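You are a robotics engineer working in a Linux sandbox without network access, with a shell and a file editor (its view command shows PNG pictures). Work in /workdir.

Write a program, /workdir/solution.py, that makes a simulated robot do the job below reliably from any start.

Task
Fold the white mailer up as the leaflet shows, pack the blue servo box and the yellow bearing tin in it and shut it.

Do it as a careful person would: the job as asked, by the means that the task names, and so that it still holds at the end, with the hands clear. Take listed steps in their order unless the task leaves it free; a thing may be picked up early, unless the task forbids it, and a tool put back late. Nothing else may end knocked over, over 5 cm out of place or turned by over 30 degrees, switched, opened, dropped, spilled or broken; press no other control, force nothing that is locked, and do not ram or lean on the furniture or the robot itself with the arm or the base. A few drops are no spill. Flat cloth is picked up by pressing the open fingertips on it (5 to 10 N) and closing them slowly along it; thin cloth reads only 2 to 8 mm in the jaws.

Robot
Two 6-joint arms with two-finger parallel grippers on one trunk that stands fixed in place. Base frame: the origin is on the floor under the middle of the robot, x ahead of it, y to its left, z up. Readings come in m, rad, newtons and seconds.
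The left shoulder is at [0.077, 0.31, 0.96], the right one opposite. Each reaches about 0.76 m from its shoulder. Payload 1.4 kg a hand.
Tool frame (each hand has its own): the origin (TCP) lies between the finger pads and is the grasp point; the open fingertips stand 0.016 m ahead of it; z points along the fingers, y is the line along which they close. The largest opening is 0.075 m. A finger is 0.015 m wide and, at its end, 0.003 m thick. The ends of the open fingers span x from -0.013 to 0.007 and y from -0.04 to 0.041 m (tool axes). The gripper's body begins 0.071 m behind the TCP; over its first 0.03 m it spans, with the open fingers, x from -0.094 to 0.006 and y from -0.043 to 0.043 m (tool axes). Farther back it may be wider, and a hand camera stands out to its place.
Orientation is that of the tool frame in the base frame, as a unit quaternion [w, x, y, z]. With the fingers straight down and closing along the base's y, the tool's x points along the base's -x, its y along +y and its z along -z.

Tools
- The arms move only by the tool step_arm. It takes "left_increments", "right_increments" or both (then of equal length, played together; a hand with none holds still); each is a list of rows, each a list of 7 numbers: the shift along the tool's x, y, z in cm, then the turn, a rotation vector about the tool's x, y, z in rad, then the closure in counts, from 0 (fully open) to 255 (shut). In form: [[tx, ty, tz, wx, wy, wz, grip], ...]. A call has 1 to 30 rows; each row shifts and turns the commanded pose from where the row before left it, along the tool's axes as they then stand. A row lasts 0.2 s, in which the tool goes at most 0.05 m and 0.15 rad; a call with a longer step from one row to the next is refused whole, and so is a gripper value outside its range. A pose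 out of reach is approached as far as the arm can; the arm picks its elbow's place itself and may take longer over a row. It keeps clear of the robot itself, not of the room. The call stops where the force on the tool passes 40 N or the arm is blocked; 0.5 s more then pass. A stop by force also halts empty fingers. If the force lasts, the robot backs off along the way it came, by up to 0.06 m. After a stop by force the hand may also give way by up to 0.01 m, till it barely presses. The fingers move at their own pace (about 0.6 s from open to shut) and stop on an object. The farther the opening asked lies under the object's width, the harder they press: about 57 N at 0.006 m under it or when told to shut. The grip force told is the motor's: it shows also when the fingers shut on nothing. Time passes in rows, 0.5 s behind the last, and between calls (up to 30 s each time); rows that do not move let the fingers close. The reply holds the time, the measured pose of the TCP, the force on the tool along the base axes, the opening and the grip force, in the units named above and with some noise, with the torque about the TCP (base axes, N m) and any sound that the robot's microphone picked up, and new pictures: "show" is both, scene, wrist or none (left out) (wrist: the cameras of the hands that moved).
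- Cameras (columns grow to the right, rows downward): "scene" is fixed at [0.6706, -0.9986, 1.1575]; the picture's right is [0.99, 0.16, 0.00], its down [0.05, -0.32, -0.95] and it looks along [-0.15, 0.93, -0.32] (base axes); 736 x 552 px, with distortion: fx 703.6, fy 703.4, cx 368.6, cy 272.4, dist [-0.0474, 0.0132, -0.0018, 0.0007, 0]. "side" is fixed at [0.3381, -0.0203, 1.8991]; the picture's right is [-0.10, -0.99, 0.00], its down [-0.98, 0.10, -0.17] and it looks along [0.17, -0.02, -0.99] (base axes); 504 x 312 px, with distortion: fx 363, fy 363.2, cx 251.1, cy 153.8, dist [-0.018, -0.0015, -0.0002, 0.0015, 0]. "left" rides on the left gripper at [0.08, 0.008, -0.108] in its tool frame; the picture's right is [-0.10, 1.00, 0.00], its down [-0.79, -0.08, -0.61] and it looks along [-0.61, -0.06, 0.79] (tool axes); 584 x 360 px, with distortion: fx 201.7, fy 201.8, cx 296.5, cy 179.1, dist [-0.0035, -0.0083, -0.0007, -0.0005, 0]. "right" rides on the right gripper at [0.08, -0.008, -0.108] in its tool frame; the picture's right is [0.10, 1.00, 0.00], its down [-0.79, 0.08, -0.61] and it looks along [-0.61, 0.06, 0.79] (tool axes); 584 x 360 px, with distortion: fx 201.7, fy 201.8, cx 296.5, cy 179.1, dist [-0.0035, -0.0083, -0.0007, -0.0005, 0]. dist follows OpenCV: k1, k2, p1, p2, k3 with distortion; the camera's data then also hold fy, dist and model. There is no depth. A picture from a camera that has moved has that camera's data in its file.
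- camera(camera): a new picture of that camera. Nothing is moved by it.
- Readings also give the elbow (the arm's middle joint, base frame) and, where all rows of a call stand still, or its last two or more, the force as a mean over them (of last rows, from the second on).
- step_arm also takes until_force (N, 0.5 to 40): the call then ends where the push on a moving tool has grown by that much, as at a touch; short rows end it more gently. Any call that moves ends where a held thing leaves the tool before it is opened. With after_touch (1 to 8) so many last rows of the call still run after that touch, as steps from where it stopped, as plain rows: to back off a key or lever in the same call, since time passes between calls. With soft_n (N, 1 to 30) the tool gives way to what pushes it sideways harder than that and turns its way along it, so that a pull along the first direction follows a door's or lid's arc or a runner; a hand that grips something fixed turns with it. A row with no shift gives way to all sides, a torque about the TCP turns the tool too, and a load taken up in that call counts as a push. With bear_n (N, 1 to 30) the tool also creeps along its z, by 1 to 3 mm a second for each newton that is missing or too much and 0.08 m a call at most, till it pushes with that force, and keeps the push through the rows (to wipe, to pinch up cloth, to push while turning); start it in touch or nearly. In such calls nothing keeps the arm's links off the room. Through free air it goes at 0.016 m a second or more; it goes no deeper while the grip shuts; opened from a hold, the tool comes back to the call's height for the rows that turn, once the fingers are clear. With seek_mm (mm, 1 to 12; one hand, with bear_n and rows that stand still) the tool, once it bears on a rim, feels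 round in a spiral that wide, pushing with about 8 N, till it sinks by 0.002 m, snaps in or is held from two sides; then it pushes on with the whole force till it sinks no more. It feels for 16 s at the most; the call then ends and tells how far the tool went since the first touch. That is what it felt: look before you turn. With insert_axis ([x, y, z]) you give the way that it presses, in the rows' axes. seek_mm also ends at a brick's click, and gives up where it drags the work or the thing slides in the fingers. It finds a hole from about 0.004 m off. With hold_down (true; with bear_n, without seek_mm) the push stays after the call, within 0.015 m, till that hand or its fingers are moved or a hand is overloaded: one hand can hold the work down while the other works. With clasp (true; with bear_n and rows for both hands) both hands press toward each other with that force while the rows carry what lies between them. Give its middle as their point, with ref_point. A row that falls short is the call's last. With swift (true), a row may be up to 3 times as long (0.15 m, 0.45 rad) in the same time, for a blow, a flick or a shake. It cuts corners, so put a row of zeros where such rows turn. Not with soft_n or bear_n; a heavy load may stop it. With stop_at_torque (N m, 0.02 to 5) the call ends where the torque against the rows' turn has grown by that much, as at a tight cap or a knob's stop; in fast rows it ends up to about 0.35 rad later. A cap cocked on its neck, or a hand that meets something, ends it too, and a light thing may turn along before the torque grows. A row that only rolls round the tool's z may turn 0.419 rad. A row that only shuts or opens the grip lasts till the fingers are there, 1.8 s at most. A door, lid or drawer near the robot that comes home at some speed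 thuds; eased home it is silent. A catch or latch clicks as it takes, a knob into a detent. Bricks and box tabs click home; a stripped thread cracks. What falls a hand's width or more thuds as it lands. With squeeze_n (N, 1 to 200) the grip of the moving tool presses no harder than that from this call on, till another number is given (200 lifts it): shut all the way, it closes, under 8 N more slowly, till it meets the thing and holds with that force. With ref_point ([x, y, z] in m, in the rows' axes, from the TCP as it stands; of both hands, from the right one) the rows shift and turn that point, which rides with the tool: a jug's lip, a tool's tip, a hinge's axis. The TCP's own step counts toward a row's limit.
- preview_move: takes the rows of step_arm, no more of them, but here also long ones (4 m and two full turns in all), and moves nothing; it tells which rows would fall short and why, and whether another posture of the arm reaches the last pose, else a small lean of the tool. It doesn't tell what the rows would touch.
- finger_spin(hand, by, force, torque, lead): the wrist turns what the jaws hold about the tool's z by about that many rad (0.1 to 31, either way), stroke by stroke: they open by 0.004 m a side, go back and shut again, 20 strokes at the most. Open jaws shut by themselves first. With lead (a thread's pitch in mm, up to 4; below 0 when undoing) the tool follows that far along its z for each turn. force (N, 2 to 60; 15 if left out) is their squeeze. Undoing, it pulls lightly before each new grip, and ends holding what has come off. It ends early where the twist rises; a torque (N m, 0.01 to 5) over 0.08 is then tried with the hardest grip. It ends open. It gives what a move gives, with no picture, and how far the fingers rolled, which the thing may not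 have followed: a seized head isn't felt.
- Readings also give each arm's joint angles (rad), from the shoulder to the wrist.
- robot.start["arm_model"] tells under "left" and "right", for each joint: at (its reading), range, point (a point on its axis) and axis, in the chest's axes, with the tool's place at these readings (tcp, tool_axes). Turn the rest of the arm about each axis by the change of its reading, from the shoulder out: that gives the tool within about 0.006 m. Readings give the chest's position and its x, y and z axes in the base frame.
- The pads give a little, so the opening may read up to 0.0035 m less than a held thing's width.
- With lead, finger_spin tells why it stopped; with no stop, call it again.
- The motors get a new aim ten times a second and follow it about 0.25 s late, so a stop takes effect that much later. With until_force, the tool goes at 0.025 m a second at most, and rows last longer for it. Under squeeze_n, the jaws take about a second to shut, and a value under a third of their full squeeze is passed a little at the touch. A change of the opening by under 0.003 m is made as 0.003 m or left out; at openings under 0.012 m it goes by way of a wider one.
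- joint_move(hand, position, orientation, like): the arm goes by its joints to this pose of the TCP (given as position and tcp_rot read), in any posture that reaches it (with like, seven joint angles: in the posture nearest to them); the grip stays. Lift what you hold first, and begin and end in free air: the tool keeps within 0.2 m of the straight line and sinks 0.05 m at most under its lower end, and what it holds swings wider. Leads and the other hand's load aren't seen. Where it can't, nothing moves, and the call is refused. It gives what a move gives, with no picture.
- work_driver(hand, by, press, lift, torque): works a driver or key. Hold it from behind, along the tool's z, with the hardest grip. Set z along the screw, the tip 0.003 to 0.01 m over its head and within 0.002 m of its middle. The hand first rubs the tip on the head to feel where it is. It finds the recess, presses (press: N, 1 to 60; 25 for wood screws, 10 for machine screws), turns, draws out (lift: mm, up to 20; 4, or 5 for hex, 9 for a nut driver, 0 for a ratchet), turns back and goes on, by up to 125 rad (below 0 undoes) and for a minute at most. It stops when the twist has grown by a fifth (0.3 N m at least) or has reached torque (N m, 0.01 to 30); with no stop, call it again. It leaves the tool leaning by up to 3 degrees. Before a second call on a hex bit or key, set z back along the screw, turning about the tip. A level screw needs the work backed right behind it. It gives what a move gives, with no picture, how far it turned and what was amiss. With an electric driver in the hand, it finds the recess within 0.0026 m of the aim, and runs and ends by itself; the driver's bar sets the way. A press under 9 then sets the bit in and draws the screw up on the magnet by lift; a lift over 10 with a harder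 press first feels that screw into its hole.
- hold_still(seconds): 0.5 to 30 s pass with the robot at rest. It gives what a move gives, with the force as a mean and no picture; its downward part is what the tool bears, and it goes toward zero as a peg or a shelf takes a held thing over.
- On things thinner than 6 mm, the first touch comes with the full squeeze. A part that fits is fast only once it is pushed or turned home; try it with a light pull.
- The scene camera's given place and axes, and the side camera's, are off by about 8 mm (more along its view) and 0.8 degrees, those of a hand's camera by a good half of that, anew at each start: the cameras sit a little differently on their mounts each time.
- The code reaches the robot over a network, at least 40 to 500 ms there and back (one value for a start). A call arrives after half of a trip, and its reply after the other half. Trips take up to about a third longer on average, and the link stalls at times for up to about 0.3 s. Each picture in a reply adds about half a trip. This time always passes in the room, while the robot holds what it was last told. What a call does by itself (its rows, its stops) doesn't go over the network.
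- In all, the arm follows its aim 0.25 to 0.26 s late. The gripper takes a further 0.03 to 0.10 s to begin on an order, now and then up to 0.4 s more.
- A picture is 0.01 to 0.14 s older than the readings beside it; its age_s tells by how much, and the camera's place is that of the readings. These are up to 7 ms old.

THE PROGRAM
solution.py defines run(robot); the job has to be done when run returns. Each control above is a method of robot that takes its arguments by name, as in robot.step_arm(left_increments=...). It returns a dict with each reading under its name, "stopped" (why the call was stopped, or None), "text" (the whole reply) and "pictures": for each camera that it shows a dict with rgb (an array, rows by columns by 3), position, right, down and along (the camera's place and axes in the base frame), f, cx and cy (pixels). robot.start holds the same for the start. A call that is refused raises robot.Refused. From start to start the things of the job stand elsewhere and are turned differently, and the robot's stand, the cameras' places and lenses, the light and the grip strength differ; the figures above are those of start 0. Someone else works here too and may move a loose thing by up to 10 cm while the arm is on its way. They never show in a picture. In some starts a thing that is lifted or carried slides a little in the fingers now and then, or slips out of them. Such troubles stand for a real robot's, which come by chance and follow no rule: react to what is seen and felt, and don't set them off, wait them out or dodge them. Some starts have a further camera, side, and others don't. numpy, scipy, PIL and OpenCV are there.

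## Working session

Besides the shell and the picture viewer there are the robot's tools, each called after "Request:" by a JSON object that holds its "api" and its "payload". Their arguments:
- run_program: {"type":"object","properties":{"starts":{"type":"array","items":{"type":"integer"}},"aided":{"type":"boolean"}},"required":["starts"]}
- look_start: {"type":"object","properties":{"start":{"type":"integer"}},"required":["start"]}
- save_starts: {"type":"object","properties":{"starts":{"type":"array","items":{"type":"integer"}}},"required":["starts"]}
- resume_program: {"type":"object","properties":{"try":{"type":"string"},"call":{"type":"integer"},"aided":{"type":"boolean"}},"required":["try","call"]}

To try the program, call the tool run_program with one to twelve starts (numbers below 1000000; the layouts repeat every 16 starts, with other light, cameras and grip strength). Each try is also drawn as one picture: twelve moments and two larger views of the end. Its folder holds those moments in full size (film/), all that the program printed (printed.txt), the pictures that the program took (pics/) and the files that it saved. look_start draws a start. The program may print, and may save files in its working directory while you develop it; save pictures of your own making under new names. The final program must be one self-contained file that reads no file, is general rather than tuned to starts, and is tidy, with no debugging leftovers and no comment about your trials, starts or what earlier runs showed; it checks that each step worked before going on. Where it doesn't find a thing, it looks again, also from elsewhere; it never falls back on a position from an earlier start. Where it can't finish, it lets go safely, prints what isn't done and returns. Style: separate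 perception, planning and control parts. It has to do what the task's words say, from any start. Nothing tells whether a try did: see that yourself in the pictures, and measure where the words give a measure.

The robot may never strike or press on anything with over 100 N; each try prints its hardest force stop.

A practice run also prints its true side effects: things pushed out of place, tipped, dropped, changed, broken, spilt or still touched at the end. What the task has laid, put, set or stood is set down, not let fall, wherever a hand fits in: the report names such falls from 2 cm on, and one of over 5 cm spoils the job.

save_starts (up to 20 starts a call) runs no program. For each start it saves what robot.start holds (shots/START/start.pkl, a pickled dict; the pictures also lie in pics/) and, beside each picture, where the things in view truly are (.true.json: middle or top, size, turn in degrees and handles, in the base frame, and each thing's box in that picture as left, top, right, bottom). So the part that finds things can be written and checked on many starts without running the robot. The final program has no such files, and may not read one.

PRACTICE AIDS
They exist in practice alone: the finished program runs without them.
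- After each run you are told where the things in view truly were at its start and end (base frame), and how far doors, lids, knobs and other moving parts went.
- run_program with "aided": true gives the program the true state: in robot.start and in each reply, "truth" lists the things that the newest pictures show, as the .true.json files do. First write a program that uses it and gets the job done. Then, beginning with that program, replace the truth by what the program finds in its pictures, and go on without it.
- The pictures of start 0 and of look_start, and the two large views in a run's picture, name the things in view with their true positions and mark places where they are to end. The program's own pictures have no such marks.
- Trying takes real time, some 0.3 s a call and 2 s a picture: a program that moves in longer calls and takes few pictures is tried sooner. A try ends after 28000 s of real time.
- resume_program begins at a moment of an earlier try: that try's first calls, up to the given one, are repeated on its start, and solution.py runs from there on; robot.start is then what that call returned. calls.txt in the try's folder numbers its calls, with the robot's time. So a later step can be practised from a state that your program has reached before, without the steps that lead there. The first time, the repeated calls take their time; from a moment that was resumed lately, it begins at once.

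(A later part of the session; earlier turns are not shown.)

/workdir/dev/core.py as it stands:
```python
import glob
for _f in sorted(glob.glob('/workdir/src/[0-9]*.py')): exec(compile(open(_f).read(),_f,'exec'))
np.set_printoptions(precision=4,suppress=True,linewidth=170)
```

```bash
cd /workdir; cat dev/xlib.py | tail -n +201; cat dev/design.py dev/x.py dev/mont.py
```

```text
    hands.move({L:jaws(B,L,(-3.5,23),0,0,(0,-3),rest=3)},squeeze_n=30);st('sq30')
    if finish: hands.move({L:roll_way(B,L)[-1]});st('off');hands.look(L)
def side_log(hands,L,B):
    sp=hands.robot;C=B@crease_frame(L+' outer wall');H=L[0].upper()
    def st(t): note(t,*inner_tip(hands,L,C),round(hands.width(L)*1000),hands.reply[L+'_gripper_force'],np.round(C[:3,:3].T@hands.reply[L+'_contact_force'])[1:],angles(sp,f'{H}OW {H}WT {H}IW FW BW {H}FE {H}BE {H}LW'))
    return st
def prefold(hands,L,B):
    sp=hands.robot;st=side_log(hands,L,B);o=now(sp,L+' outer wall')
    hands.move({L:[fing(B,L,P2(150,35),45,10,step=.02),strad(B,L,o,o+22,-78,40,step=.02),strad(B,L,o,o+22,7,40,step=.012)]},squeeze_n=25);st('in')
    hands.move({L:[strad(B,L,o,o+35,7,25),strad(B,L,o,o+40,5,0,rest=3)]});st('sq')
    for oo,b in((35,95),(28,105),(22,117)):
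        hands.move({L:strad(B,L,oo,b,2,0,f=P2(2,oo-90))});st((oo,b))
    sp.hold_still(seconds=2)
    hands.move({L:[strad(B,L,25,100,0,35,rest=2),strad(B,L,25,90,-80,35,step=.02)]});st('off')
def side_log(hands,L,B):
    sp=hands.robot;C=B@crease_frame(L+' outer wall');H=L[0].upper()
    def st(t):
        a=[now(sp,L+' '+k) for k in('outer wall','wall top','inner wall')]
        note(t,*np.round(inner_tip(hands,L,C)).astype(int),round(hands.width(L)*1000),round(hands.reply[L+'_gripper_force']),np.round(C[:3,:3].T@hands.reply[L+'_contact_force'])[1:].astype(int),'/'.join('%.0f'%v for v in a),angles(sp,f'FW BW {H}FE {H}BE'))
    return st
def first_raise(hands,L,B):
    st=side_log(hands,L,B);enter,rise,*_=roll_way(B,L)
    hands.move({L:enter+rise[:3]+[fing(B,L,P2(100,60),55,15,P2(.8,150),t=13),fing(B,L,P2(100,85),55,35,P2(.8,170),t=18)]},squeeze_n=12);st('risen')
    hands.move({L:[fing(B,L,P2(100,60),55,30,step=.02),fing(B,L,P2(88,40),55,20,step=.02)]});st('back')
def prefold(hands,L,B):
    sp=hands.robot;st=side_log(hands,L,B);o=now(sp,L+' outer wall');K=dict(y=10,t=22)
    hands.move({L:[fing(B,L,P2(150,35),45,10,step=.02),strad(B,L,o,o+22,-78,40,step=.02,**K),strad(B,L,o,o+22,9,40,step=.012,**K)]},squeeze_n=25);st('in')
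    hands.move({L:[strad(B,L,o,o+35,8,25,**K),strad(B,L,o-3,o+48,6,25,**K),strad(B,L,o-3,o+48,5,0,rest=3,**K)]});st('sq')
    for oo,b,s,f,q in((24,92,2,2,25),(14,100,0,3,45),(6,108,-2,5,45)):
        hands.move({L:strad(B,L,oo,b,s,0,f=(0,-f),**K)},squeeze_n=q);st((oo,b))
    sp.hold_still(seconds=1)
    hands.move({L:[strad(B,L,8,105,-3,35,rest=2,**K),strad(B,L,15,100,-80,35,step=.02,**K)]});st('off')
def second_raise(hands,L,B):
    st=side_log(hands,L,B)
    hands.move({L:[fing(B,L,(85,115),50,30,step=.02),chain(B,L,22,58,10,r=50,off=(10,15),step=.02)]},squeeze_n=10);st('out')
    for s,r,d,f,off in(((35,58,12),46,42,(-.3,0),(0,0)),((50,58,12),42,42,(-.5,0),(0,2)),((65,58,12),42,45,(-.8,0),(0,6)),((80,58,12),42,45,(-1,0),(0,8))):
        hands.move({L:chain(B,L,*s,r,d,f,off)});st(s)
def hook(hands,L,B):
    st=side_log(hands,L,B)
    for s,r,d,f,off in(((90,60,12),42,45,(-2,0),(0,8)),((90,75,22),42,45,(-2,-.5),(0,0)),((90,80,40),38,42,(-2,-1),(0,0)),((90,80,62),28,45,(-1,-1),(0,0)),((90,78,78),14,48,(0,-1),(0,0))):
        hands.move({L:chain(B,L,*s,r,d,f,off)});st(s)
def click(hands,L,B):
    st=side_log(hands,L,B)
    for k in range(3):
        hands.move({L:[jaws(B,L,(-8,12),0,28,(0,-1),rest=1),jaws(B,L,(-3.5,12),0,0,(0,-1),rest=5)]},squeeze_n=200);st('full')
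        hands.move({L:[jaws(B,L,(-3.5,12),0,15,rest=1),jaws(B,L,(-3.5,26),0,15,rest=1)]});st('loose')
        hands.move({L:jaws(B,L,(-3.5,26),0,0,(0,0),rest=8)},squeeze_n=7);st('light')
        hands.move({L:[jaws(B,L,(-3.5,18),0,0,(0,-5),step=.004),jaws(B,L,(-3.5,10),0,0,(0,-8),rest=2,step=.004)]});st('down')
        if 'click' in hands.reply['text']: return True
def grip_side(hands,L,B,f=12):
    hands.move({L:[jaws(B,L,(-10,95),0,45,step=.02),jaws(B,L,(-3.5,25),0,45,step=.012),jaws(B,L,(-3.5,25),0,0,rest=3),jaws(B,L,(-3.5,25),0,0,(0,-f))]},squeeze_n=200)
def off_side(hands,L,B):
    hands.move({L:[jaws(B,L,(-3.5,20),0,45,rest=3),jaws(B,L,(-8,90),0,45,step=.02)]})
def ears(hands,h,top=152,force=2.5):
    sp=hands.robot;B=truthB(hands);A=ang(sp);s=-SIDE[h];H=h[0].upper();only=f'FW BW {H}FE {H}BE'
    n=h+' front ear';T=np.linspace(A[n]-22,top,int((top-A[n]+22)/25)+1);F=lambda th:np.interp(th,(T[0],T[1],125,top),(0,.7,.8,force))
    path=[sweep(B,n,A,-92*s,th,40,8,mir(h,20-20*np.clip(th/100,0,1),40,0),F(th)) for th in T]
    hands.move({h:[up(path[0],.06),*path]});seen(hands,h,B,n,A,'ear',only);sp.hold_still(seconds=2)
    hands.move({h:[sweep(B,n,A,-92*s,th,42,8,mir(h,0,40,0),step=.025) for th in(110,70)]})
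    n=h+' back ear';T=np.linspace(A[n]-22,top,int((top-A[n]+22)/25)+1)
    path=[sweep(B,n,A,92*s,th,42,8,mir(h,np.interp(th,(0,40,70,100),(0,25,40,45)),np.interp(th,(40,125),(50,58)),-88),F(th)) for th in T]
    out=-B[:3,0]*s
    hands.move({h:[W(B,(-170*s,0,90),leaning(*mir(h,0,45,-45))),up(up(path[0],.05,out),.03),up(path[0],.04,out),*path]});seen(hands,h,B,n,A,'ear',only);sp.hold_still(seconds=2)
    hands.move({h:[sweep(B,n,A,92*s,th,42,8,mir(h,40,52,-88),step=.025) for th in(110,70)]+[W(B,(-180*s,-20,100),leaning(*mir(h,20,45,-60)))]});note(angles(sp))
def prefold(hands,L,B,s0=11):
    sp=hands.robot;st=side_log(hands,L,B);o=now(sp,L+' outer wall');K=dict(y=-33,t=11)
    hands.move({L:[fing(B,L,P2(150,35),45,10,step=.02),strad(B,L,o,o+22,-78,40,step=.02,**K),strad(B,L,o,o+22,s0,40,step=.012,**K)]},squeeze_n=25);st('in')
    hands.move({L:[strad(B,L,o,o+35,s0,25,**K),strad(B,L,o-5,o+50,s0,25,**K)]});st('turned')
    hands.move({L:[strad(B,L,o-5,o+50,s0-2,0,rest=3,**K)]});st('sq')
    for oo,b,s,f,q in((22,92,3,2,25),(13,100,0,3,45),(6,106,-2,5,45)):
        hands.move({L:strad(B,L,oo,b,s,0,f=(0,-f),**K)},squeeze_n=q);st((oo,b))
    sp.hold_still(seconds=1)
    hands.move({L:[strad(B,L,8,103,-3,35,rest=2,**K),strad(B,L,15,100,-80,35,step=.02,**K)]});st('off')
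def prefold(hands,L,B,dx=0,last=-12,lean=16):
    sp=hands.robot;st=side_log(hands,L,B);o=now(sp,L+' outer wall');K=dict(y=-33,t=11)
    hands.move({L:[fing(B,L,P2(150,35),45,10,step=.02),strad(B,L,o,o+22,-78,40,step=.02,**K),strad(B,L,o,o+22,9,40,step=.012,**K)]},squeeze_n=30);st('in')
    hands.move({L:[jaws(B,L,(55+dx,19),25,32,**K),jaws(B,L,(57+dx,8),lean,24,(0,-2),**K),jaws(B,L,(57+dx,6),lean,24,(0,-6),rest=1,**K)]});st('down')
    hands.move({L:jaws(B,L,(57+dx,4),lean,0,(0,-8),rest=5,**K)});st('sq')
    for l in(2,last):
        hands.move({L:jaws(B,L,(57+dx,4),l,0,(0,-6),**K)},squeeze_n=50);st(l)
    sp.hold_still(seconds=1)
    hands.move({L:[strad(B,L,8,103,-3,35,rest=2,**K),strad(B,L,15,100,-80,35,step=.02,**K)]});st('off')
def item(hands,n):
    m=hands.robot.truth[n];return hands.W@on_table(*m['centre'][:2],rad(m['yaw'])),m['size']
def pack(hands,h,n,x,wd):
    sp=hands.robot;I,size=item(hands,n);note(n,size)
    def G(T,R,z,g,f=0,**k): return Way(tip_at(T[:3,3]+UP*z/1000,R),g/1000,(0,0,-f),**k)
    yaw=deg(yaw_of(I))+(90 if size[1]>size[0] else 0)
    Rs=[leaning(yaw+a,0) for a in((0,180) if 'box' in n else range(0,360,15))]
    R=max(Rs,key=lambda R:-abs(hands.arms[h].joints(G(I,R,5,0).tool)[5]))
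    hands.move({h:[G(I,R,130,75),G(I,R,45,75),G(I,R,5,75,step=.01,rest=1)]},squeeze_n=20)
    hands.move({h:G(I,R,5,0,rest=5)});note('grip',hands.width(h),hands.reply[h+'_gripper_force'],where(hands,h,I))
    B=truthB(hands);T=B@pose(mm(x,0,3));R2=B[:3,:3]@leaning(*mir(h,0,0,0));F=B@pose(mm(x*1.2,-40,3));F0=B@pose(mm(np.sign(x)*220,-70,3))
    hands.move({h:[G(I,R,30,0,step=.012),G(I,R,100,0),G(F0,R2,100,0),G(F,R2,95,0),G(T,R2,80,0,step=.02),G(T,R2,25,0,step=.015),G(T,R2,5,0,2,step=.006,rest=1)]},carrying=True);note('down',hands.width(h),where(hands,h,B),hands.reply[h+'_contact_force'],angles(sp,'L FW BW'))
    hands.move({h:[G(T,R2,5,wd+9,rest=3),G(T,R2,80,wd+9,step=.015),G(F,R2,100,wd+9),G(F0,R2,110,wd+9)]});note(sp.truth[n],angles(sp,'L FW BW'))
def grip_front(hands,h,B,x=40,f=10,tilt=0):
    R=leaning(*mir(h,0,tilt,0));G=lambda z,g,f=0,**k:W(B,(x*SIDE[h],-57,z),R,g/1000,(0,0,-f),**k)
    return [G(110,30),G(75,30),G(35,30,step=.012),G(35,0,rest=3),G(35,0,f)],[G(35,30,rest=2),G(80,30,step=.015),G(120,30)]
def wing(hands,h,B,gap=18,depth=45,lean=58,z=135):
    sp=hands.robot;s=SIDE[h];R=leaning(*mir(h,0,lean,0));A=ang(sp);H=h[0].upper()
    Lf=B@panel_poses({k:rad(A[k]) for k in('back wall','lid')})['lid']@pose(mm(0,115.5,1.5),rot_x(-np.pi/2))@pose(mm(0,0,-60.5))
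    def J(x,y,g,**k): return W(Lf,(s*(87.3+x),y+g/2,z),R,g/1000,**{'step':.012,**k})
    st=lambda t:note(t,where(hands,h,Lf),round(hands.width(h)*1000),round(hands.reply[h+'_gripper_force']),angles(sp,f'L BW {H}LW TF'))
    hands.move({h:[J(90,-30,10,step=.03),J(80,22,20,step=.02),J(36,22,20)]},squeeze_n=10);st('behind')
    hands.move({h:[J(36,0,20),J(30,-20,32),J(14,-32,42)]});st('half')
    hands.move({h:[J(-10,-34,42),J(-depth,-30,38)]});st('in')
    hands.move({h:J(-depth,2-gap,gap,rest=6)});st('shut')
    hands.move({h:[J(-depth,-30,40,rest=1),J(50,-30,40,step=.02),J(80,-50,40,step=.03)]});st('out')
def pack(hands,h,n,x,wd,lean=30,y=-6):
    sp=hands.robot;I,size=item(hands,n);s=SIDE[h]
    def G(T,R,z,g,f=0,back=0,**k): return Way(tip_at(T[:3,3]+UP*z/1000-R[:,2]*back/1000,R),g/1000,(0,0,-f),**k)
    yaw=deg(yaw_of(I))
    Rs=[leaning(yaw+a,lean) for a in((0,180) if 'box' in n else range(0,360,15))]
    R=max(Rs,key=lambda R:joint_room(hands.arms[h].joints(G(I,R,60,0).tool)))
    I=pose(I[:3,3]+R[:,2]*[1,1,0]*.008)
    hands.move({h:[G(I,R,110,75),G(I,R,45,75),G(I,R,7,75,step=.01,rest=1)]},squeeze_n=20)
    hands.move({h:G(I,R,7,0,rest=5)});note('grip',hands.width(h),hands.reply[h+'_gripper_force'],where(hands,h,I))
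    B=truthB(hands);T=B@pose(mm(x,y+6,3));R2=B[:3,:3]@leaning(90,lean);F=B@pose(mm(x,-45,3));F0=B@pose(mm(s*190,-45,3))
    hands.move({h:[G(I,R,30,0,step=.012),G(I,R,90,0),G(F0,R2,90,0),G(F,R2,85,0),G(T,R2,80,0,step=.02),G(T,R2,25,0,step=.015),G(T,R2,7,0,2,step=.006,rest=1)]},carrying=True);note('down',hands.width(h),where(hands,h,B),hands.reply[h+'_contact_force'],angles(sp,'L FW BW'))
    hands.move({h:[G(T,R2,7,wd+8,rest=3),G(T,R2,10,wd+8,back=75,step=.015),G(F,R2,95,wd+8),G(F0,R2,100,wd+8)]});m=sp.truth[n];note(apply(inverse(true_frame(sp)),m['centre']),m['yaw'],m['tilt'],angles(sp,'L FW BW'))
def lidframe(B,lid=0): return B@pose(mm(0,56.5,60.5),rot_x(rad(lid)))
def J(Lf,h,x,y,g,z=60,lean=60,**k):
    "back face of the front finger at y"
    return W(Lf,(SIDE[h]*(87.3+x),y+g/2,z),leaning(*mir(h,0,lean,180)),g/1000,**{'step':.012,**k})
def lid_log(hands,h,Lf): return lambda t:note(t,where(hands,h,Lf).round(),round(hands.width(h)*1000),round(hands.reply[h+'_gripper_force']),angles(hands.robot,'L LLW RLW TF'))
def grip_lid(hands,h,B):
    Lf=lidframe(B);hands.move({h:[J(Lf,h,110,-22,44,step=.03),J(Lf,h,-25,-22,44,step=.015),J(Lf,h,-25,0,0,rest=4)]},squeeze_n=200);lid_log(hands,h,Lf)('lid grip')
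def off_lid(hands,h,B):
    Lf=lidframe(B);hands.move({h:[J(Lf,h,-25,-30,44,rest=2),J(Lf,h,40,-30,44,step=.02),J(Lf,h,100,-20,44,step=.03)]});lid_log(hands,h,Lf)('off lid')
def wing(hands,h,B,depth=42):
    Lf=lidframe(B);st=lid_log(hands,h,Lf);K=lambda *a,**k:J(Lf,h,*a,**k)
    hands.move({h:[K(100,22,16,step=.03),K(34,22,16)]},squeeze_n=15);st('behind')
    hands.move({h:[K(34,0,20),K(28,-20,34),K(12,-32,44)]});st('half')
    hands.move({h:[K(-10,-36,48),K(-28,-30,42)]});st('in')
    hands.move({h:[K(-depth,-20,30),K(-depth,-3,0,rest=6)]});st('shut')
def wedge(B,h,lid,tuck,r=28,extra=0,x=58,side=60,f=0,lean=-33,ft=0,**k):
    Lf=lidframe(B,lid);apex=np.array([0,109.8]);d=P2(1,90+tuck);Q=apex+r*d+P2(1.5,tuck)
    R=rot_x(rad(lean))@rot_y(rad(side*SIDE[h]))@rot_z(np.pi*(h=='right'))@DOWN
    u=P2(1,lean);g=max((1.5-Q[0])/u[0],16)+extra
    return W(Lf,(SIDE[h]*x,*(Q+u*g/2)),R,g/1000,np.r_[0,[-f,0]-P2(ft,tuck)],**{'step':.012,**k})

def off_wing(hands,h,B):
    Lf=lidframe(B);hands.move({h:[J(Lf,h,-42,-30,36),J(Lf,h,-30,-62,75,rest=1),J(Lf,h,30,-62,75,step=.02),J(Lf,h,100,-50,75,step=.03)]});lid_log(hands,h,Lf)('off wing')
def tuck(hands,h,B,top=75):
    Lf=lidframe(B);st=lid_log(hands,h,Lf)
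    def T(t,x,g,r=14,**k): return W(Lf@pose(mm(0,0,109.8),rot_x(rad(t))),(SIDE[h]*x,0,r),leaning(*mir(h,0,60,0)),g/1000,**{'step':.015,**k})
    hands.move({h:[T(0,190,40,r=40,step=.03),T(0,110,40,r=30,step=.02),T(0,52,40),T(0,52,0,rest=4)]},squeeze_n=200);st('tuck grip')
    hands.move({h:[T(t,52,0) for t in(25,50,top)]});st(top)
    hands.move({h:[T(45,52,0),T(42,52,30,rest=2),T(42,120,30,r=40,step=.02),T(30,180,30,r=40,step=.03)]});st('off')
def wing(hands,h,B,depth=42):
    Lf=lidframe(B);st=lid_log(hands,h,Lf);K=lambda *a,**k:J(Lf,h,*a,**k)
    hands.move({h:[K(100,22,16,step=.03),K(38,22,16)]},squeeze_n=12);st('behind')
    hands.move({h:[K(38,0,20,push=(0,-2,0)),K(30,-18,34,push=(0,-2,0)),K(12,-32,44,push=(-1.5*SIDE[h],-1,0))]});st('half')
    hands.move({h:[K(-10,-36,48),K(-28,-30,42)]});st('in')
    hands.move({h:[K(-depth,-20,30),K(-depth,-3,0,rest=6)]});st('shut')
def wedge(B,h,lid,tuck,r=28,extra=0,x=58,side=60,f=0,lean=-33,P=0,**k):
    Lf=lidframe(B,lid);apex=np.array([0,109.8]);d=P2(1,90+tuck);Q=apex+r*d+P2(1.5,tuck)
    R=rot_x(rad(lean))@rot_y(rad(side*SIDE[h]))@rot_z(np.pi*(h=='right'))@DOWN
    u=P2(1,lean);g=max((1.5-Q[0])/u[0],16)+extra
    w=W(Lf,(SIDE[h]*x,*(Q+u*g/2)),R,g/1000,(0,-f,0),**{'step':.012,**k});w.push=w.push-P*UP;return w
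def lid_press(B,h,lid,lean,g,P=0,s=82,x=52,dz=0,**k):
    Lf=lidframe(B,lid);R=rot_x(rad(lean))@rot_y(rad(60*SIDE[h]))@rot_z(np.pi*(h=='right'))@DOWN
    A=apply(inverse(B)@Lf,mm(SIDE[h]*x,4,s))*1000+[0,0,dz]
    return W(B,A-np.r_[0,P2(g/2,lean)],R,g/1000,(0,0,-P),**{'step':.012,**k})
"""offline clearance checks"""
from core import *
from scipy.spatial import cKDTree
def _ring(x0,x1,y0,y1,s,d=5):
    nx,ny=max(2,int(abs(x1-x0)/d)+1),max(2,int(abs(y1-y0)/d)+1)
    X,Y=np.linspace(x0,x1,nx),np.linspace(y0,y1,ny)
    return [(x,y,s) for x in X for y in(y0,y1)]+[(x,y,s) for x in(x0,x1) for y in Y]
_S=[0,10,25,50,66,75];_X=[-6,-13,-26,-52,-94,-94];_T=[4,5,9,20,25,25]
FINGER=np.array([p for s in np.arange(0,76,3) for p in _ring(np.interp(s,_S,_X),6.5,0,np.interp(s,_S,_T),s,4)],float)
BODY=[p for s in(70,77,85,92,100) for p in _ring(-94,8,-48,48,s,7)]+[(x,y,s) for s in(70,100) for x in range(-90,8,10) for y in range(-40,41,10)]
BODY+=[(-44+30*np.cos(a),30*np.sin(a),s) for s in range(100,215,9) for a in np.arange(0,6.28,.3)]
BODY+=[p for s in(112,120,128,137,145) for p in _ring(72,105,-20,20,s,7)]+[p for s in(122,138) for p in _ring(-15,72,-10,10,s,7)]
BODY=np.array(BODY,float)
def _tool(P): return np.c_[P[:,0],P[:,1],16-P[:,2]]/1000
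def cloud(hand,T,w):
    "world points, distance from the tip"
    F=np.vstack([FINGER*[1,s,1]+[0,s*w*500,0] for s in(1,-1)]);P=np.vstack([F,BODY]);out=[apply(T,_tool(P))];s=[P[:,2]]
    q=backward(hand,T);_,pts,ax=arm_chain(hand,q)
    out5=ax[4]*-SIDE[hand]
    for a,b,r in((pts[4]+0.03*out5,pts[4]+0.10*out5,.034),(pts[4]+0.06*out5,pts[3],.034),(pts[3],pts[2],.036)):
        u=unit(b-a);v=unit(np.cross(u,[.3,.2,1]));c=np.array([a+t*(b-a)+r*(np.cos(k)*v+np.sin(k)*np.cross(u,v)) for t in np.linspace(0,1,int(np.linalg.norm(b-a)/.015)+2) for k in np.arange(0,6.28,.5)])
        out.append(c);s.append(np.full(len(c),300))
    return np.vstack(out),np.concatenate(s),joint_room(q)
def panel_dist(P,name,T):
    L=apply(inverse(T),P)*1000;O=np.array(PANELS[name][3],float);A=O;Bv=np.roll(O,-1,0)-O
    d=L[:,None,:2]-A;t=np.clip((d*Bv).sum(2)/((Bv**2).sum(1)+1e-9),0,1);e=np.linalg.norm(d-t[...,None]*Bv,axis=2).min(1)
    cross=((A[:,1]>L[:,None,1])!=(A[:,1]+Bv[:,1]>L[:,None,1]))&(L[:,None,0]<A[:,0]+Bv[:,0]*(L[:,None,1]-A[:,1])/(Bv[:,1]+1e-12))
    e[cross.sum(1)%2==1]=0
    return np.hypot(e,np.abs(L[:,2]-1.5))-1.5
def clearance(B,ang,tools,contact=(),tip=14):
    """tools {hand:(T,opening)}; contact: names that the fingertips may touch. Returns {what:mm}"""
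    poses=panel_poses({k:rad(v) for k,v in ang.items()});out={};C={}
    for h,(T,w) in tools.items():
        P,s,room=cloud(h,T,w);C[h]=P;out[h[0]+':reach']=deg(room)*3
        out[h[0]+':table']=(P[s>tip,2].min()-TABLE_Z)*1000
        out[h[0]+':shelf']=np.maximum(P[:,0]-0.16,np.maximum(P[:,2]-0.9,0.8-P[:,2])).min()*1000
        for n in PANELS:
            Tn=B@poses[n];O=np.array(PANELS[n][3]);c=apply(Tn,np.r_[O.mean(0),0]/1000)
            m=np.linalg.norm(P-c,axis=1)<np.linalg.norm(O-O.mean(0),axis=1).max()/1000+0.03
            if n in contact: m&=s>tip
            if m.any(): out[h[0]+':'+n]=panel_dist(P[m],n,Tn).min()+(4 if n in contact else 0)
    if len(C)==2: out['hands']=cKDTree(C['left']).query(C['right'],distance_upper_bound=0.06)[0].min()*1000-12
    return out
def worst(c,n=3,below=12): return ', '.join(f'{k} {v:.0f}' for k,v in sorted(c.items(),key=lambda kv:kv[1])[:n] if v<below)
def draw(B,ang,tools,size=420,span=0.62):
    poses=panel_poses({k:rad(v) for k,v in ang.items()});ims=[]
    for (u,v),c in(((0,1),(0,.04)),((0,2),(0,.2)),((1,2),(.04,.2))):
        im=np.full((size,size,3),255,np.uint8);px=lambda P:np.c_[size/2+(P[:,u]-c[0])*size/span,size/2-(P[:,v]-c[1])*size/span].astype(np.int32)
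        for h,(T,w) in tools.items():
            p=px(apply(inverse(B),cloud(h,T,w)[0]));p=p[((p>=0)&(p<size)).all(1)];im[p[:,1],p[:,0]]=(255,0,0) if h=='left' else (0,130,0)
        for n in PANELS: O=np.array(PANELS[n][3])/1000;cv2.polylines(im,[px(apply(poses[n],np.c_[O,np.full(len(O),.0015)]))],True,(0,0,0),1)
        ims.append(im)
    return np.hstack(ims)

def tilted(toward,t): return np.array([np.cos(rad(toward))*np.sin(rad(t)),np.sin(rad(toward))*np.sin(rad(t)),-np.cos(rad(t))])
def att(toward,t,roll=0):
    "fingers lean t toward the bearing; roll 0: camera side underneath (behind), +-90: camera level"
    return rot_z(rad(toward))@rot_y(-rad(t))@DOWN@rot_z(rad(roll))
def at(B,p,R,tip=TIP): return B@pose(mm(*p)-R@tip,R)
def P_(x,y=0,yaw=-90): return on_table(x,y,rad(yaw))
def search(f,*grids,n=5):
    import itertools
    out=[]
    for g in itertools.product(*grids):
        c={}
        for d in f(*g):
            for k,v in d.items(): c[k]=min(c.get(k,99),v)
            if min(c.values())<-15: break
        out.append((min(c.values()),g,worst(c,4,25)))
    for o in sorted(out,key=lambda o:-o[0])[:n]: print(round(o[0]),o[1],o[2])
def polar(along,r,th,off=0): return np.array([along,r*np.cos(rad(th))+off*np.sin(rad(th)),1.5+r*np.sin(rad(th))-off*np.cos(rad(th))])
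def cp(name,ang,along,r,th,off): return apply(crease_frame(name,{k:rad(v) for k,v in ang.items()}),polar(along,r,th,off)/1000)*1000
def main(sp):
    hands,name,S=begin(sp);L='left';R='right';B=truthB(hands);st=lambda t:note(t,where(hands,R,B).round(),hands.reply['right_contact_force'],angles(sp))
    for lid,lean,g,P in((70,20,40,1.5),(72,5,55,1.5),(80,3,55,2),(90,3,55,3),(90,3,55,8)):
        hands.move({R:lid_press(B,R,lid,lean,g,P,rest=1)});st(lid)
    hands.move({R:[lid_press(B,R,90,3,55,dz=20),lid_press(B,R,90,3,55,dz=70,x=100,step=.03)]});st('off')
    hands.reply=sp.hold_still(seconds=20);st('later');hands.look('scene');hands.look('right')
    checkpoint(hands,'shut')
import sys,cv2,numpy as np,glob,pickle
def mont(ims,cols,w,out='/tmp/a.png',labels=None):
    h=max(int(i.shape[0]*w/i.shape[1]) for i in ims);T=[]
    for k,i in enumerate(ims):
        t=np.zeros((h,w,3),np.uint8);hh=int(i.shape[0]*w/i.shape[1]);t[:hh]=cv2.resize(i,(w,hh),interpolation=cv2.INTER_AREA if w<i.shape[1] else cv2.INTER_CUBIC)
        if labels: cv2.putText(t,str(labels[k]),(4,16),0,0.5,(255,40,40),1,cv2.LINE_AA)
        T.append(t)
    while len(T)%cols: T.append(np.zeros_like(T[0]))
    cv2.imwrite(out,np.vstack([np.hstack(T[i:i+cols]) for i in range(0,len(T),cols)])[...,::-1])
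def last(): return sorted(glob.glob('/workdir/runs/*'),key=lambda s:int(s.split('/')[-1].split('_')[0]))[-1]
if __name__=='__main__':
    S=pickle.load(open(last()+'/shots.pkl','rb'))
    idx=eval(sys.argv[3]) if len(sys.argv)>3 else range(len(S))
    mont([S[i]['pic']['rgb'] for i in idx],int(sys.argv[1]),int(sys.argv[2]),labels=[f'{i} {S[i]["tag"]}' for i in idx])
```

View /workdir/start0/pics/000_scene.png

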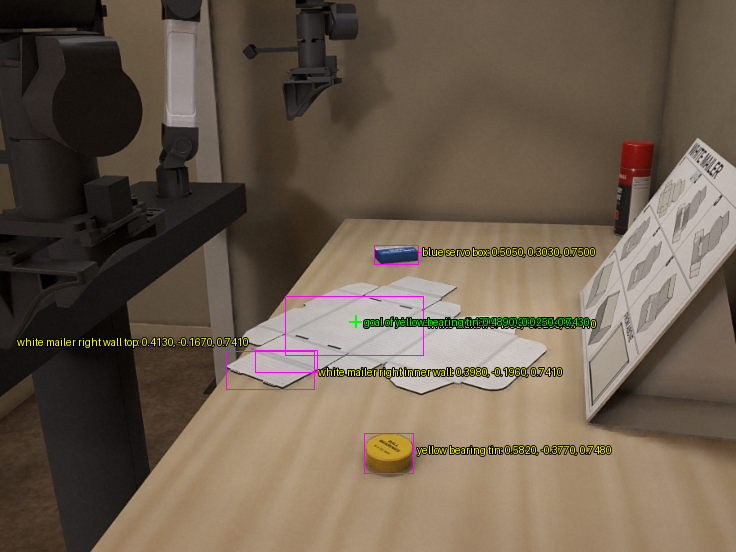

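```bash
cd /workdir; ls runs | tr '\n' ' '; ls runs/077_start2; for r in 032 046 048 064 068; do echo "== $r"; ls runs/${r}_start2 | tr '\n' ' '; echo; sed 's/  */ /g;s/\[ /[/g' runs/${r}_start2/log.txt | cut -c1-150 | head -70; done
```

```text
002_start0 003_start1 004_start1 005_start1 006_start2 007_start9 008_start2 009_start2 010_start2 011_start2 012_start2 013_start2 014_start2 015_start2 016_start2 017_start2 018_start2 019_start2 020_start2 021_start2 022_start2 023_start2 024_start2 025_start2 026_start2 027_start2 028_start2 029_start2 030_start2 031_start2 032_start2 033_start2 034_start2 035_start2 036_start2 037_start2 038_start2 039_start2 040_start2 041_start2 042_start2 043_start2 044_start2 045_start2 046_start2 047_start2 048_start2 049_start2 050_start2 051_start2 052_start2 053_start2 054_start2 055_start2 056_start2 057_start2 058_start2 059_start2 060_start2 061_start2 062_start2 063_start2 064_start2 065_start2 066_start2 067_start2 068_start2 069_start2 070_start2 071_start2 072_start2 073_start2 074_start2 075_start2 076_start2 077_start2 calls.txt
ck_shut.pkl
film
film.png
log.txt
pics
printed.txt
shots.pkl
solution.py
== 032
calls.txt ck_scored.pkl film film.png log.txt pics printed.txt shots.pkl solution.py 
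resumed /workdir/runs/027_start2/ck_P.pkl 0.0004
right wall top 0 1 False [1.3 17.5 24. ] 46.2 0.1 RIW=-1 RWT=1 @391,5,-86
 RIW=-1 RWT=1 @391,5,-86
right wall top 0 1 True [2.2 21.7 27.7] 52.5 7.7 RIW=43 RWT=5 @392,9,-86
 RIW=21 RWT=-0 @392,9,-86
left wall top 0 0 False [-1.7 19.7 25.2] 45.7 0.0 LIW=-0 LWT=1 @392,11,-86
 LIW=-0 LWT=1 @393,8,-86
left wall top 0 0 True [-1.5 23.4 29. ] 57.0 6.0 LIW=42 LWT=8 @394,8,-86
 LIW=21 LWT=-0 @395,4,-86
front wall 20 1 True [54.2 20.9 29.3] 54.5 9.9 FW=47 @394,4,-86
 FW=23 @394,4,-86
left lid wing -35 0 True [175.4 15.7 28.1] 44.7 11.8 LLW=48 @395,5,-86
 LLW=24 @395,5,-86
FW=23 LIW=20 RIW=21 @395,5,-86
CHECKPOINT scored call 69
calls 69 real 139
== 046
calls.txt ck_back.pkl ck_front.pkl ck_lears.pkl film film.png log.txt pics printed.txt shots.pkl solution.py 
resumed /workdir/runs/032_start2/ck_scored.pkl 0.0008
up [-100.1 146.9 79.6] 41 BW=34 LBE=0 LLW=43 L=8 RBE=0 ROW=1 @397,5,-86 tilt 1
108 [-62.8 28.6 118.5] 103 BW=108 LBE=0 LLW=26 L=6 RBE=0 ROW=1 @401,4,-88
back [-59.7 143. 92.6] 46 BW=61 LBE=0 LLW=26 L=2 RBE=0 ROW=1 @401,4,-88
138 [-61.9 -27.6 88.6] 134 LBE=-0 LLW=26 L=5 RBE=-0 ROW=-0 @398,2,-88
slid [-36. 22.5 40.7] 131 BW=135 LBE=-2 LLW=26 L=1 RBE=-2 ROW=-0 @398,2,-88
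pressed [-36.3 16.4 36.6] 139 BW=142 LBE=-10 LLW=26 L=1 RBE=-10 ROW=-0 @398,2,-88
held [-36.3 16.4 36.6] 139 BW=147 LBE=-24 LLW=26 L=1 RBE=-24 ROW=-0 @398,2,-88
back [-60.1 106.1 115.8] 67 BW=85 LBE=-8 LLW=26 L=1 RBE=-8 ROW=-0 @396,2,-87
BW=85 FW=23 LBE=-8 LIW=20 LLW=26 L=1 RBE=-8 RFE=1 RIW=21 RWT=1 @396,2,-87
CHECKPOINT back call 88
fw al36 r43 th134 BW=84 FW=141 LFE=-12 @397,4,-86
held al36 r43 th134 BW=84 FW=144 LFE=-20 @397,4,-87
back al42 r52 th62 BW=84 FW=81 LFE=-6 @397,4,-87
BW=84 FW=81 LFE=-6 LLW=26 L=1 RBE=-8 RFE=-6 RIW=21 RWT=1 @397,4,-87
CHECKPOINT front call 94
ear al-93 r35 th139 BW=84 FW=73 LBE=-8 LFE=142 @397,4,-87
ear al97 r41 th137 BW=73 FW=73 LBE=133 LFE=81 @397,4,-87
BW=73 FW=73 LFE=81 LIW=20 LLW=26 RBE=-8 RFE=-6 RWT=1 @397,4,-87
CHECKPOINT lears call 103
calls 103 real 104
== 048
calls.txt ck_earhold.pkl ck_raised.pkl film film.png log.txt pics printed.txt shots.pkl solution.py 
resumed /workdir/runs/046_start2/ck_lears.pkl 0.0004
ear al90 r37 th140 BW=73 FW=69 RBE=-8 RFE=148 @397,4,-87
ear al-92 r41 th139 BW=70 FW=68 RBE=138 RFE=84 @397,4,-87
BW=70 FW=68 LBE=75 LFE=81 LLW=26 RFE=84 RIW=21 RWT=1 @397,4,-87
risen [8.6 105.5] [28.5 76.7] 35 0.1 BW=70 FW=68 LBE=81 LFE=81 LIW=34 LOW=70 LWT=8 RBE=78 RFE=84 @397,4,-87
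back [67.3 57.8] [78.8 41.4] 20 0.1 BW=70 FW=68 LBE=75 LFE=81 LIW=23 LOW=36 LWT=2 RBE=78 RFE=84 @397,4,-87
CHECKPOINT raised call 119
on [68.4 57.5] [79.9 41.1] 20 0.0 BW=70 LBE=75 LFE=81 LIW=23 LOW=35 LWT=2 RBE=74 RFE=84 @397,3,-86
[94.4 2.7 63.5]
close [68.4 57.5] [79.9 41.1] 20 0.1 BW=75 LBE=75 LFE=81 LIW=23 LOW=35 LWT=2 RBE=75 RFE=85 @397,3,-86
[94.6 2. 61.5] 0.062
close [68.4 57.5] [79.9 41.1] 20 0.0 BW=82 LBE=75 LFE=81 LIW=23 LOW=35 LWT=2 RBE=74 RFE=86 @397,3,-86
[94.4 1.1 58. ] 0.0483
close [68.4 57.5] [79.9 41.1] 20 0.0 LBE=81 LFE=81 LIW=23 LOW=35 LWT=2 RBE=75 RFE=87 @397,3,-86
[94.6 -0. 54.2] 0.0377
CHECKPOINT earhold call 126
calls 126 real 52
== 064
calls.txt ck_lside.pkl film film.png log.txt pics printed.txt shots.pkl solution.py 
resumed /workdir/runs/063_start2/ck_lside.pkl 0.0006
low [-11.4 30.2] [8.6 30.3] 20.0 0.1 2.0 89.8 69.9 108.2 267.9 BW=84 FW=84 @409,-7,-90
2 [-6.9 29.5] [3.6 29.5] 10.5 1.7 1.0 89.8 69.6 108.5 267.9 BW=84 FW=84 @408,-6,-90
down [-7.2 27.2] [3.3 27.2] 10.5 2.3 4.0 89.8 69.6 108.5 267.9 BW=84 FW=84 @408,-6,-90
down [-7.6 19.7] [3.1 19.7] 10.7 3.8 8.0 89.8 69.6 108.4 267.8 BW=84 FW=84 @409,-6,-91
up [-11.1 29.8] [8.7 29.8] 19.8 0.1 -1.0 89.8 69.7 108.3 267.8 BW=84 FW=84 @409,-6,-91
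4 [-5.7 30.7] [3.3 30.7] 9.0 18.8 -0.0 89.9 70.2 109.9 270.0 BW=84 FW=84 @409,-6,-90
down [-5.8 30.3] [3.2 30.4] 9.0 19.1 10.0 89.9 70.3 109.8 270.0 BW=84 FW=84 @409,-6,-90
down [-6.3 29.8] [2.7 29.8] 9.0 19.7 18.0 90.0 71.8 108.4 270.2 BW=84 FW=84 @409,-6,-90
up [-11.6 28.3] [8.4 28.2] 20.0 0.0 -2.0 89.8 69.7 108.9 268.4 BW=84 FW=84 @409,-6,-90
7 [-7.2 29.9] [2. 29.8] 9.2 6.9 0.0 89.9 69.7 110.4 270.0 BW=84 FW=84 @409,-6,-90
 #188 heard: click, click
down [-7.9 28.2] [1.6 28.2] 9.5 7.1 12.0 89.7 80.8 99.6 270.1 BW=86 FW=86 @409,-6,-90
down [-9. 17.4] [0.2 17.3] 9.2 7.4 12.0 89.6 82.2 98.2 270.0 BW=88 FW=88 @409,-7,-90
open [-33.6 12.8] [11.6 13.2] 45.2 0.0 -0.0 89.6 82.2 97.0 268.8 BW=88 FW=88 @409,-7,-90
off [-44.8 83.6] [15.4 84.2] 60.2 0.1 -2.0 89.6 82.2 97.0 268.8 FW=88 @409,-7,-90
CHECKPOINT lside call 193
calls 193 real 24
== 068
calls.txt ck_rup.pkl ck_sides.pkl film film.png log.txt pics printed.txt shots.pkl solution.py 
resumed /workdir/runs/066_start2/ck_rraised.pkl 0.0008
in [24 36] [58 16] 40 0 [1 1] 32/1/23 FW=88 RBE=89 RFE=96 @409,-6,-90
down [44 9] [65 3] 22 2 [1 10] 6/16/47 FW=88 RBE=89 RFE=96 @409,-6,-90
sq [56 4] [59 3] 3 54 [3 12] -0/78/-3 FW=88 RBE=89 RFE=96 @409,-6,-90
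2 [56 4] [58 4] 2 53 [3 10] -0/90/-2 FW=88 RBE=89 RFE=96 @409,-6,-90
-12 [56 4] [58 5] 2 54 [3 9] -0/102/0 FW=88 RBE=89 RFE=96 @409,-6,-90
off [24 91] [58 97] 35 0 [-1 -2] 19/55/13 FW=88 RBE=89 RFE=96 @409,-6,-90
out [71 73] [109 14] 70 0 [-1 3] 19/55/13 FW=88 RBE=89 RFE=96 @409,-6,-90
(35, 58, 12) [37 83] [68 34] 58 0 [1 -1] 27/69/16 FW=88 RBE=89 RFE=96 @409,-6,-90
(50, 58, 12) [17 90] [48 41] 58 0 [1 -1] 39/70/16 FW=88 RBE=89 RFE=96 @409,-6,-90
(65, 58, 12) [-6 96] [30 42] 64 0 [3 0] 56/64/15 FW=88 RBE=89 RFE=96 @409,-6,-90
(80, 58, 12) [-30 95] [8 43] 64 0 [2 -3] 83/56/13 FW=88 RBE=89 RFE=96 @409,-6,-90
CHECKPOINT rup call 219
(90, 60, 12) [-46 88] [2 44] 64 0 [3 -2] 90/56/13 FW=88 RBE=90 RFE=96 @409,-6,-90
(90, 75, 22) [-54 60] [0 44] 56 0 [5 1] 90/79/19 FW=88 RBE=90 RFE=96 @409,-6,-90
(90, 80, 40) [-47 44] [0 42] 47 0 [4 2] 90/94/23 FW=88 RBE=90 RFE=96 @409,-6,-90
(90, 80, 62) [-37 31] [1 34] 38 1 [5 6] 90/99/40 FW=88 RBE=90 RFE=94 @409,-6,-90
(90, 78, 78) [-28 24] [0 21] 29 1 [-1 1] 90/99/54 FW=88 RBE=90 RFE=93 @409,-6,-90
full [-10 17] [-2 17] 8 55 [-1 2] 90/71/110 FW=88 RBE=90 RFE=90 @409,-5,-90
loose [-11 25] [3 25] 14 0 [0 -3] 90/80/100 FW=88 RBE=90 RFE=90 @409,-5,-90
 #227 heard: click, click
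light [-10 26] [-1 26] 9 22 [0 0] 90/80/100 FW=88 RBE=90 RFE=90 @409,-5,-90
down [-11 24] [-2 24] 9 22 [1 21] 90/80/100 FW=89 RBE=90 RFE=90 @409,-5,-90
 #229 stopped in row 2 (right hand): the force on the tool passed its limit at 40 N 
full [-14 6] [14 7] 28 0 [0 0] 90/81/98 FW=89 RBE=90 RFE=90 @411,-5,-90
loose [-11 23] [4 23] 15 0 [0 -2] 90/82/98 FW=89 RBE=90 RFE=90 @410,-6,-90
light [-8 24] [1 24] 10 7 [-1 0] 90/82/98 FW=89 RBE=90 RFE=90 @410,-6,-90
down [-9 10] [0 10] 9 7 [-1 11] 90/85/95 FW=89 RBE=90 RFE=90 @410,-6,-90
full [-6 7] [2 7] 8 54 [-2 1] 90/85/96 FW=89 RBE=90 RFE=90 @410,-7,-90
loose [-12 25] [4 25] 16 0 [0 -2] 90/84/95 FW=89 RBE=90 RFE=90 @410,-7,-90
light [-8 25] [2 25] 9 8 [-1 0] 90/85/96 FW=89 RBE=90 RFE=90 @410,-7,-90
down [-10 14] [-1 14] 9 8 [1 14] 90/87/93 FW=89 RBE=90 RFE=90 @409,-6,-90
LBE=90 LFE=90 LIW=96 LLW=7 LOW=90 LWT=83 RBE=90 RFE=90 RIW=92 ROW=90 RWT=87 @409,-6,-90
CHECKPOINT sides call 241
calls 241 real 72
```

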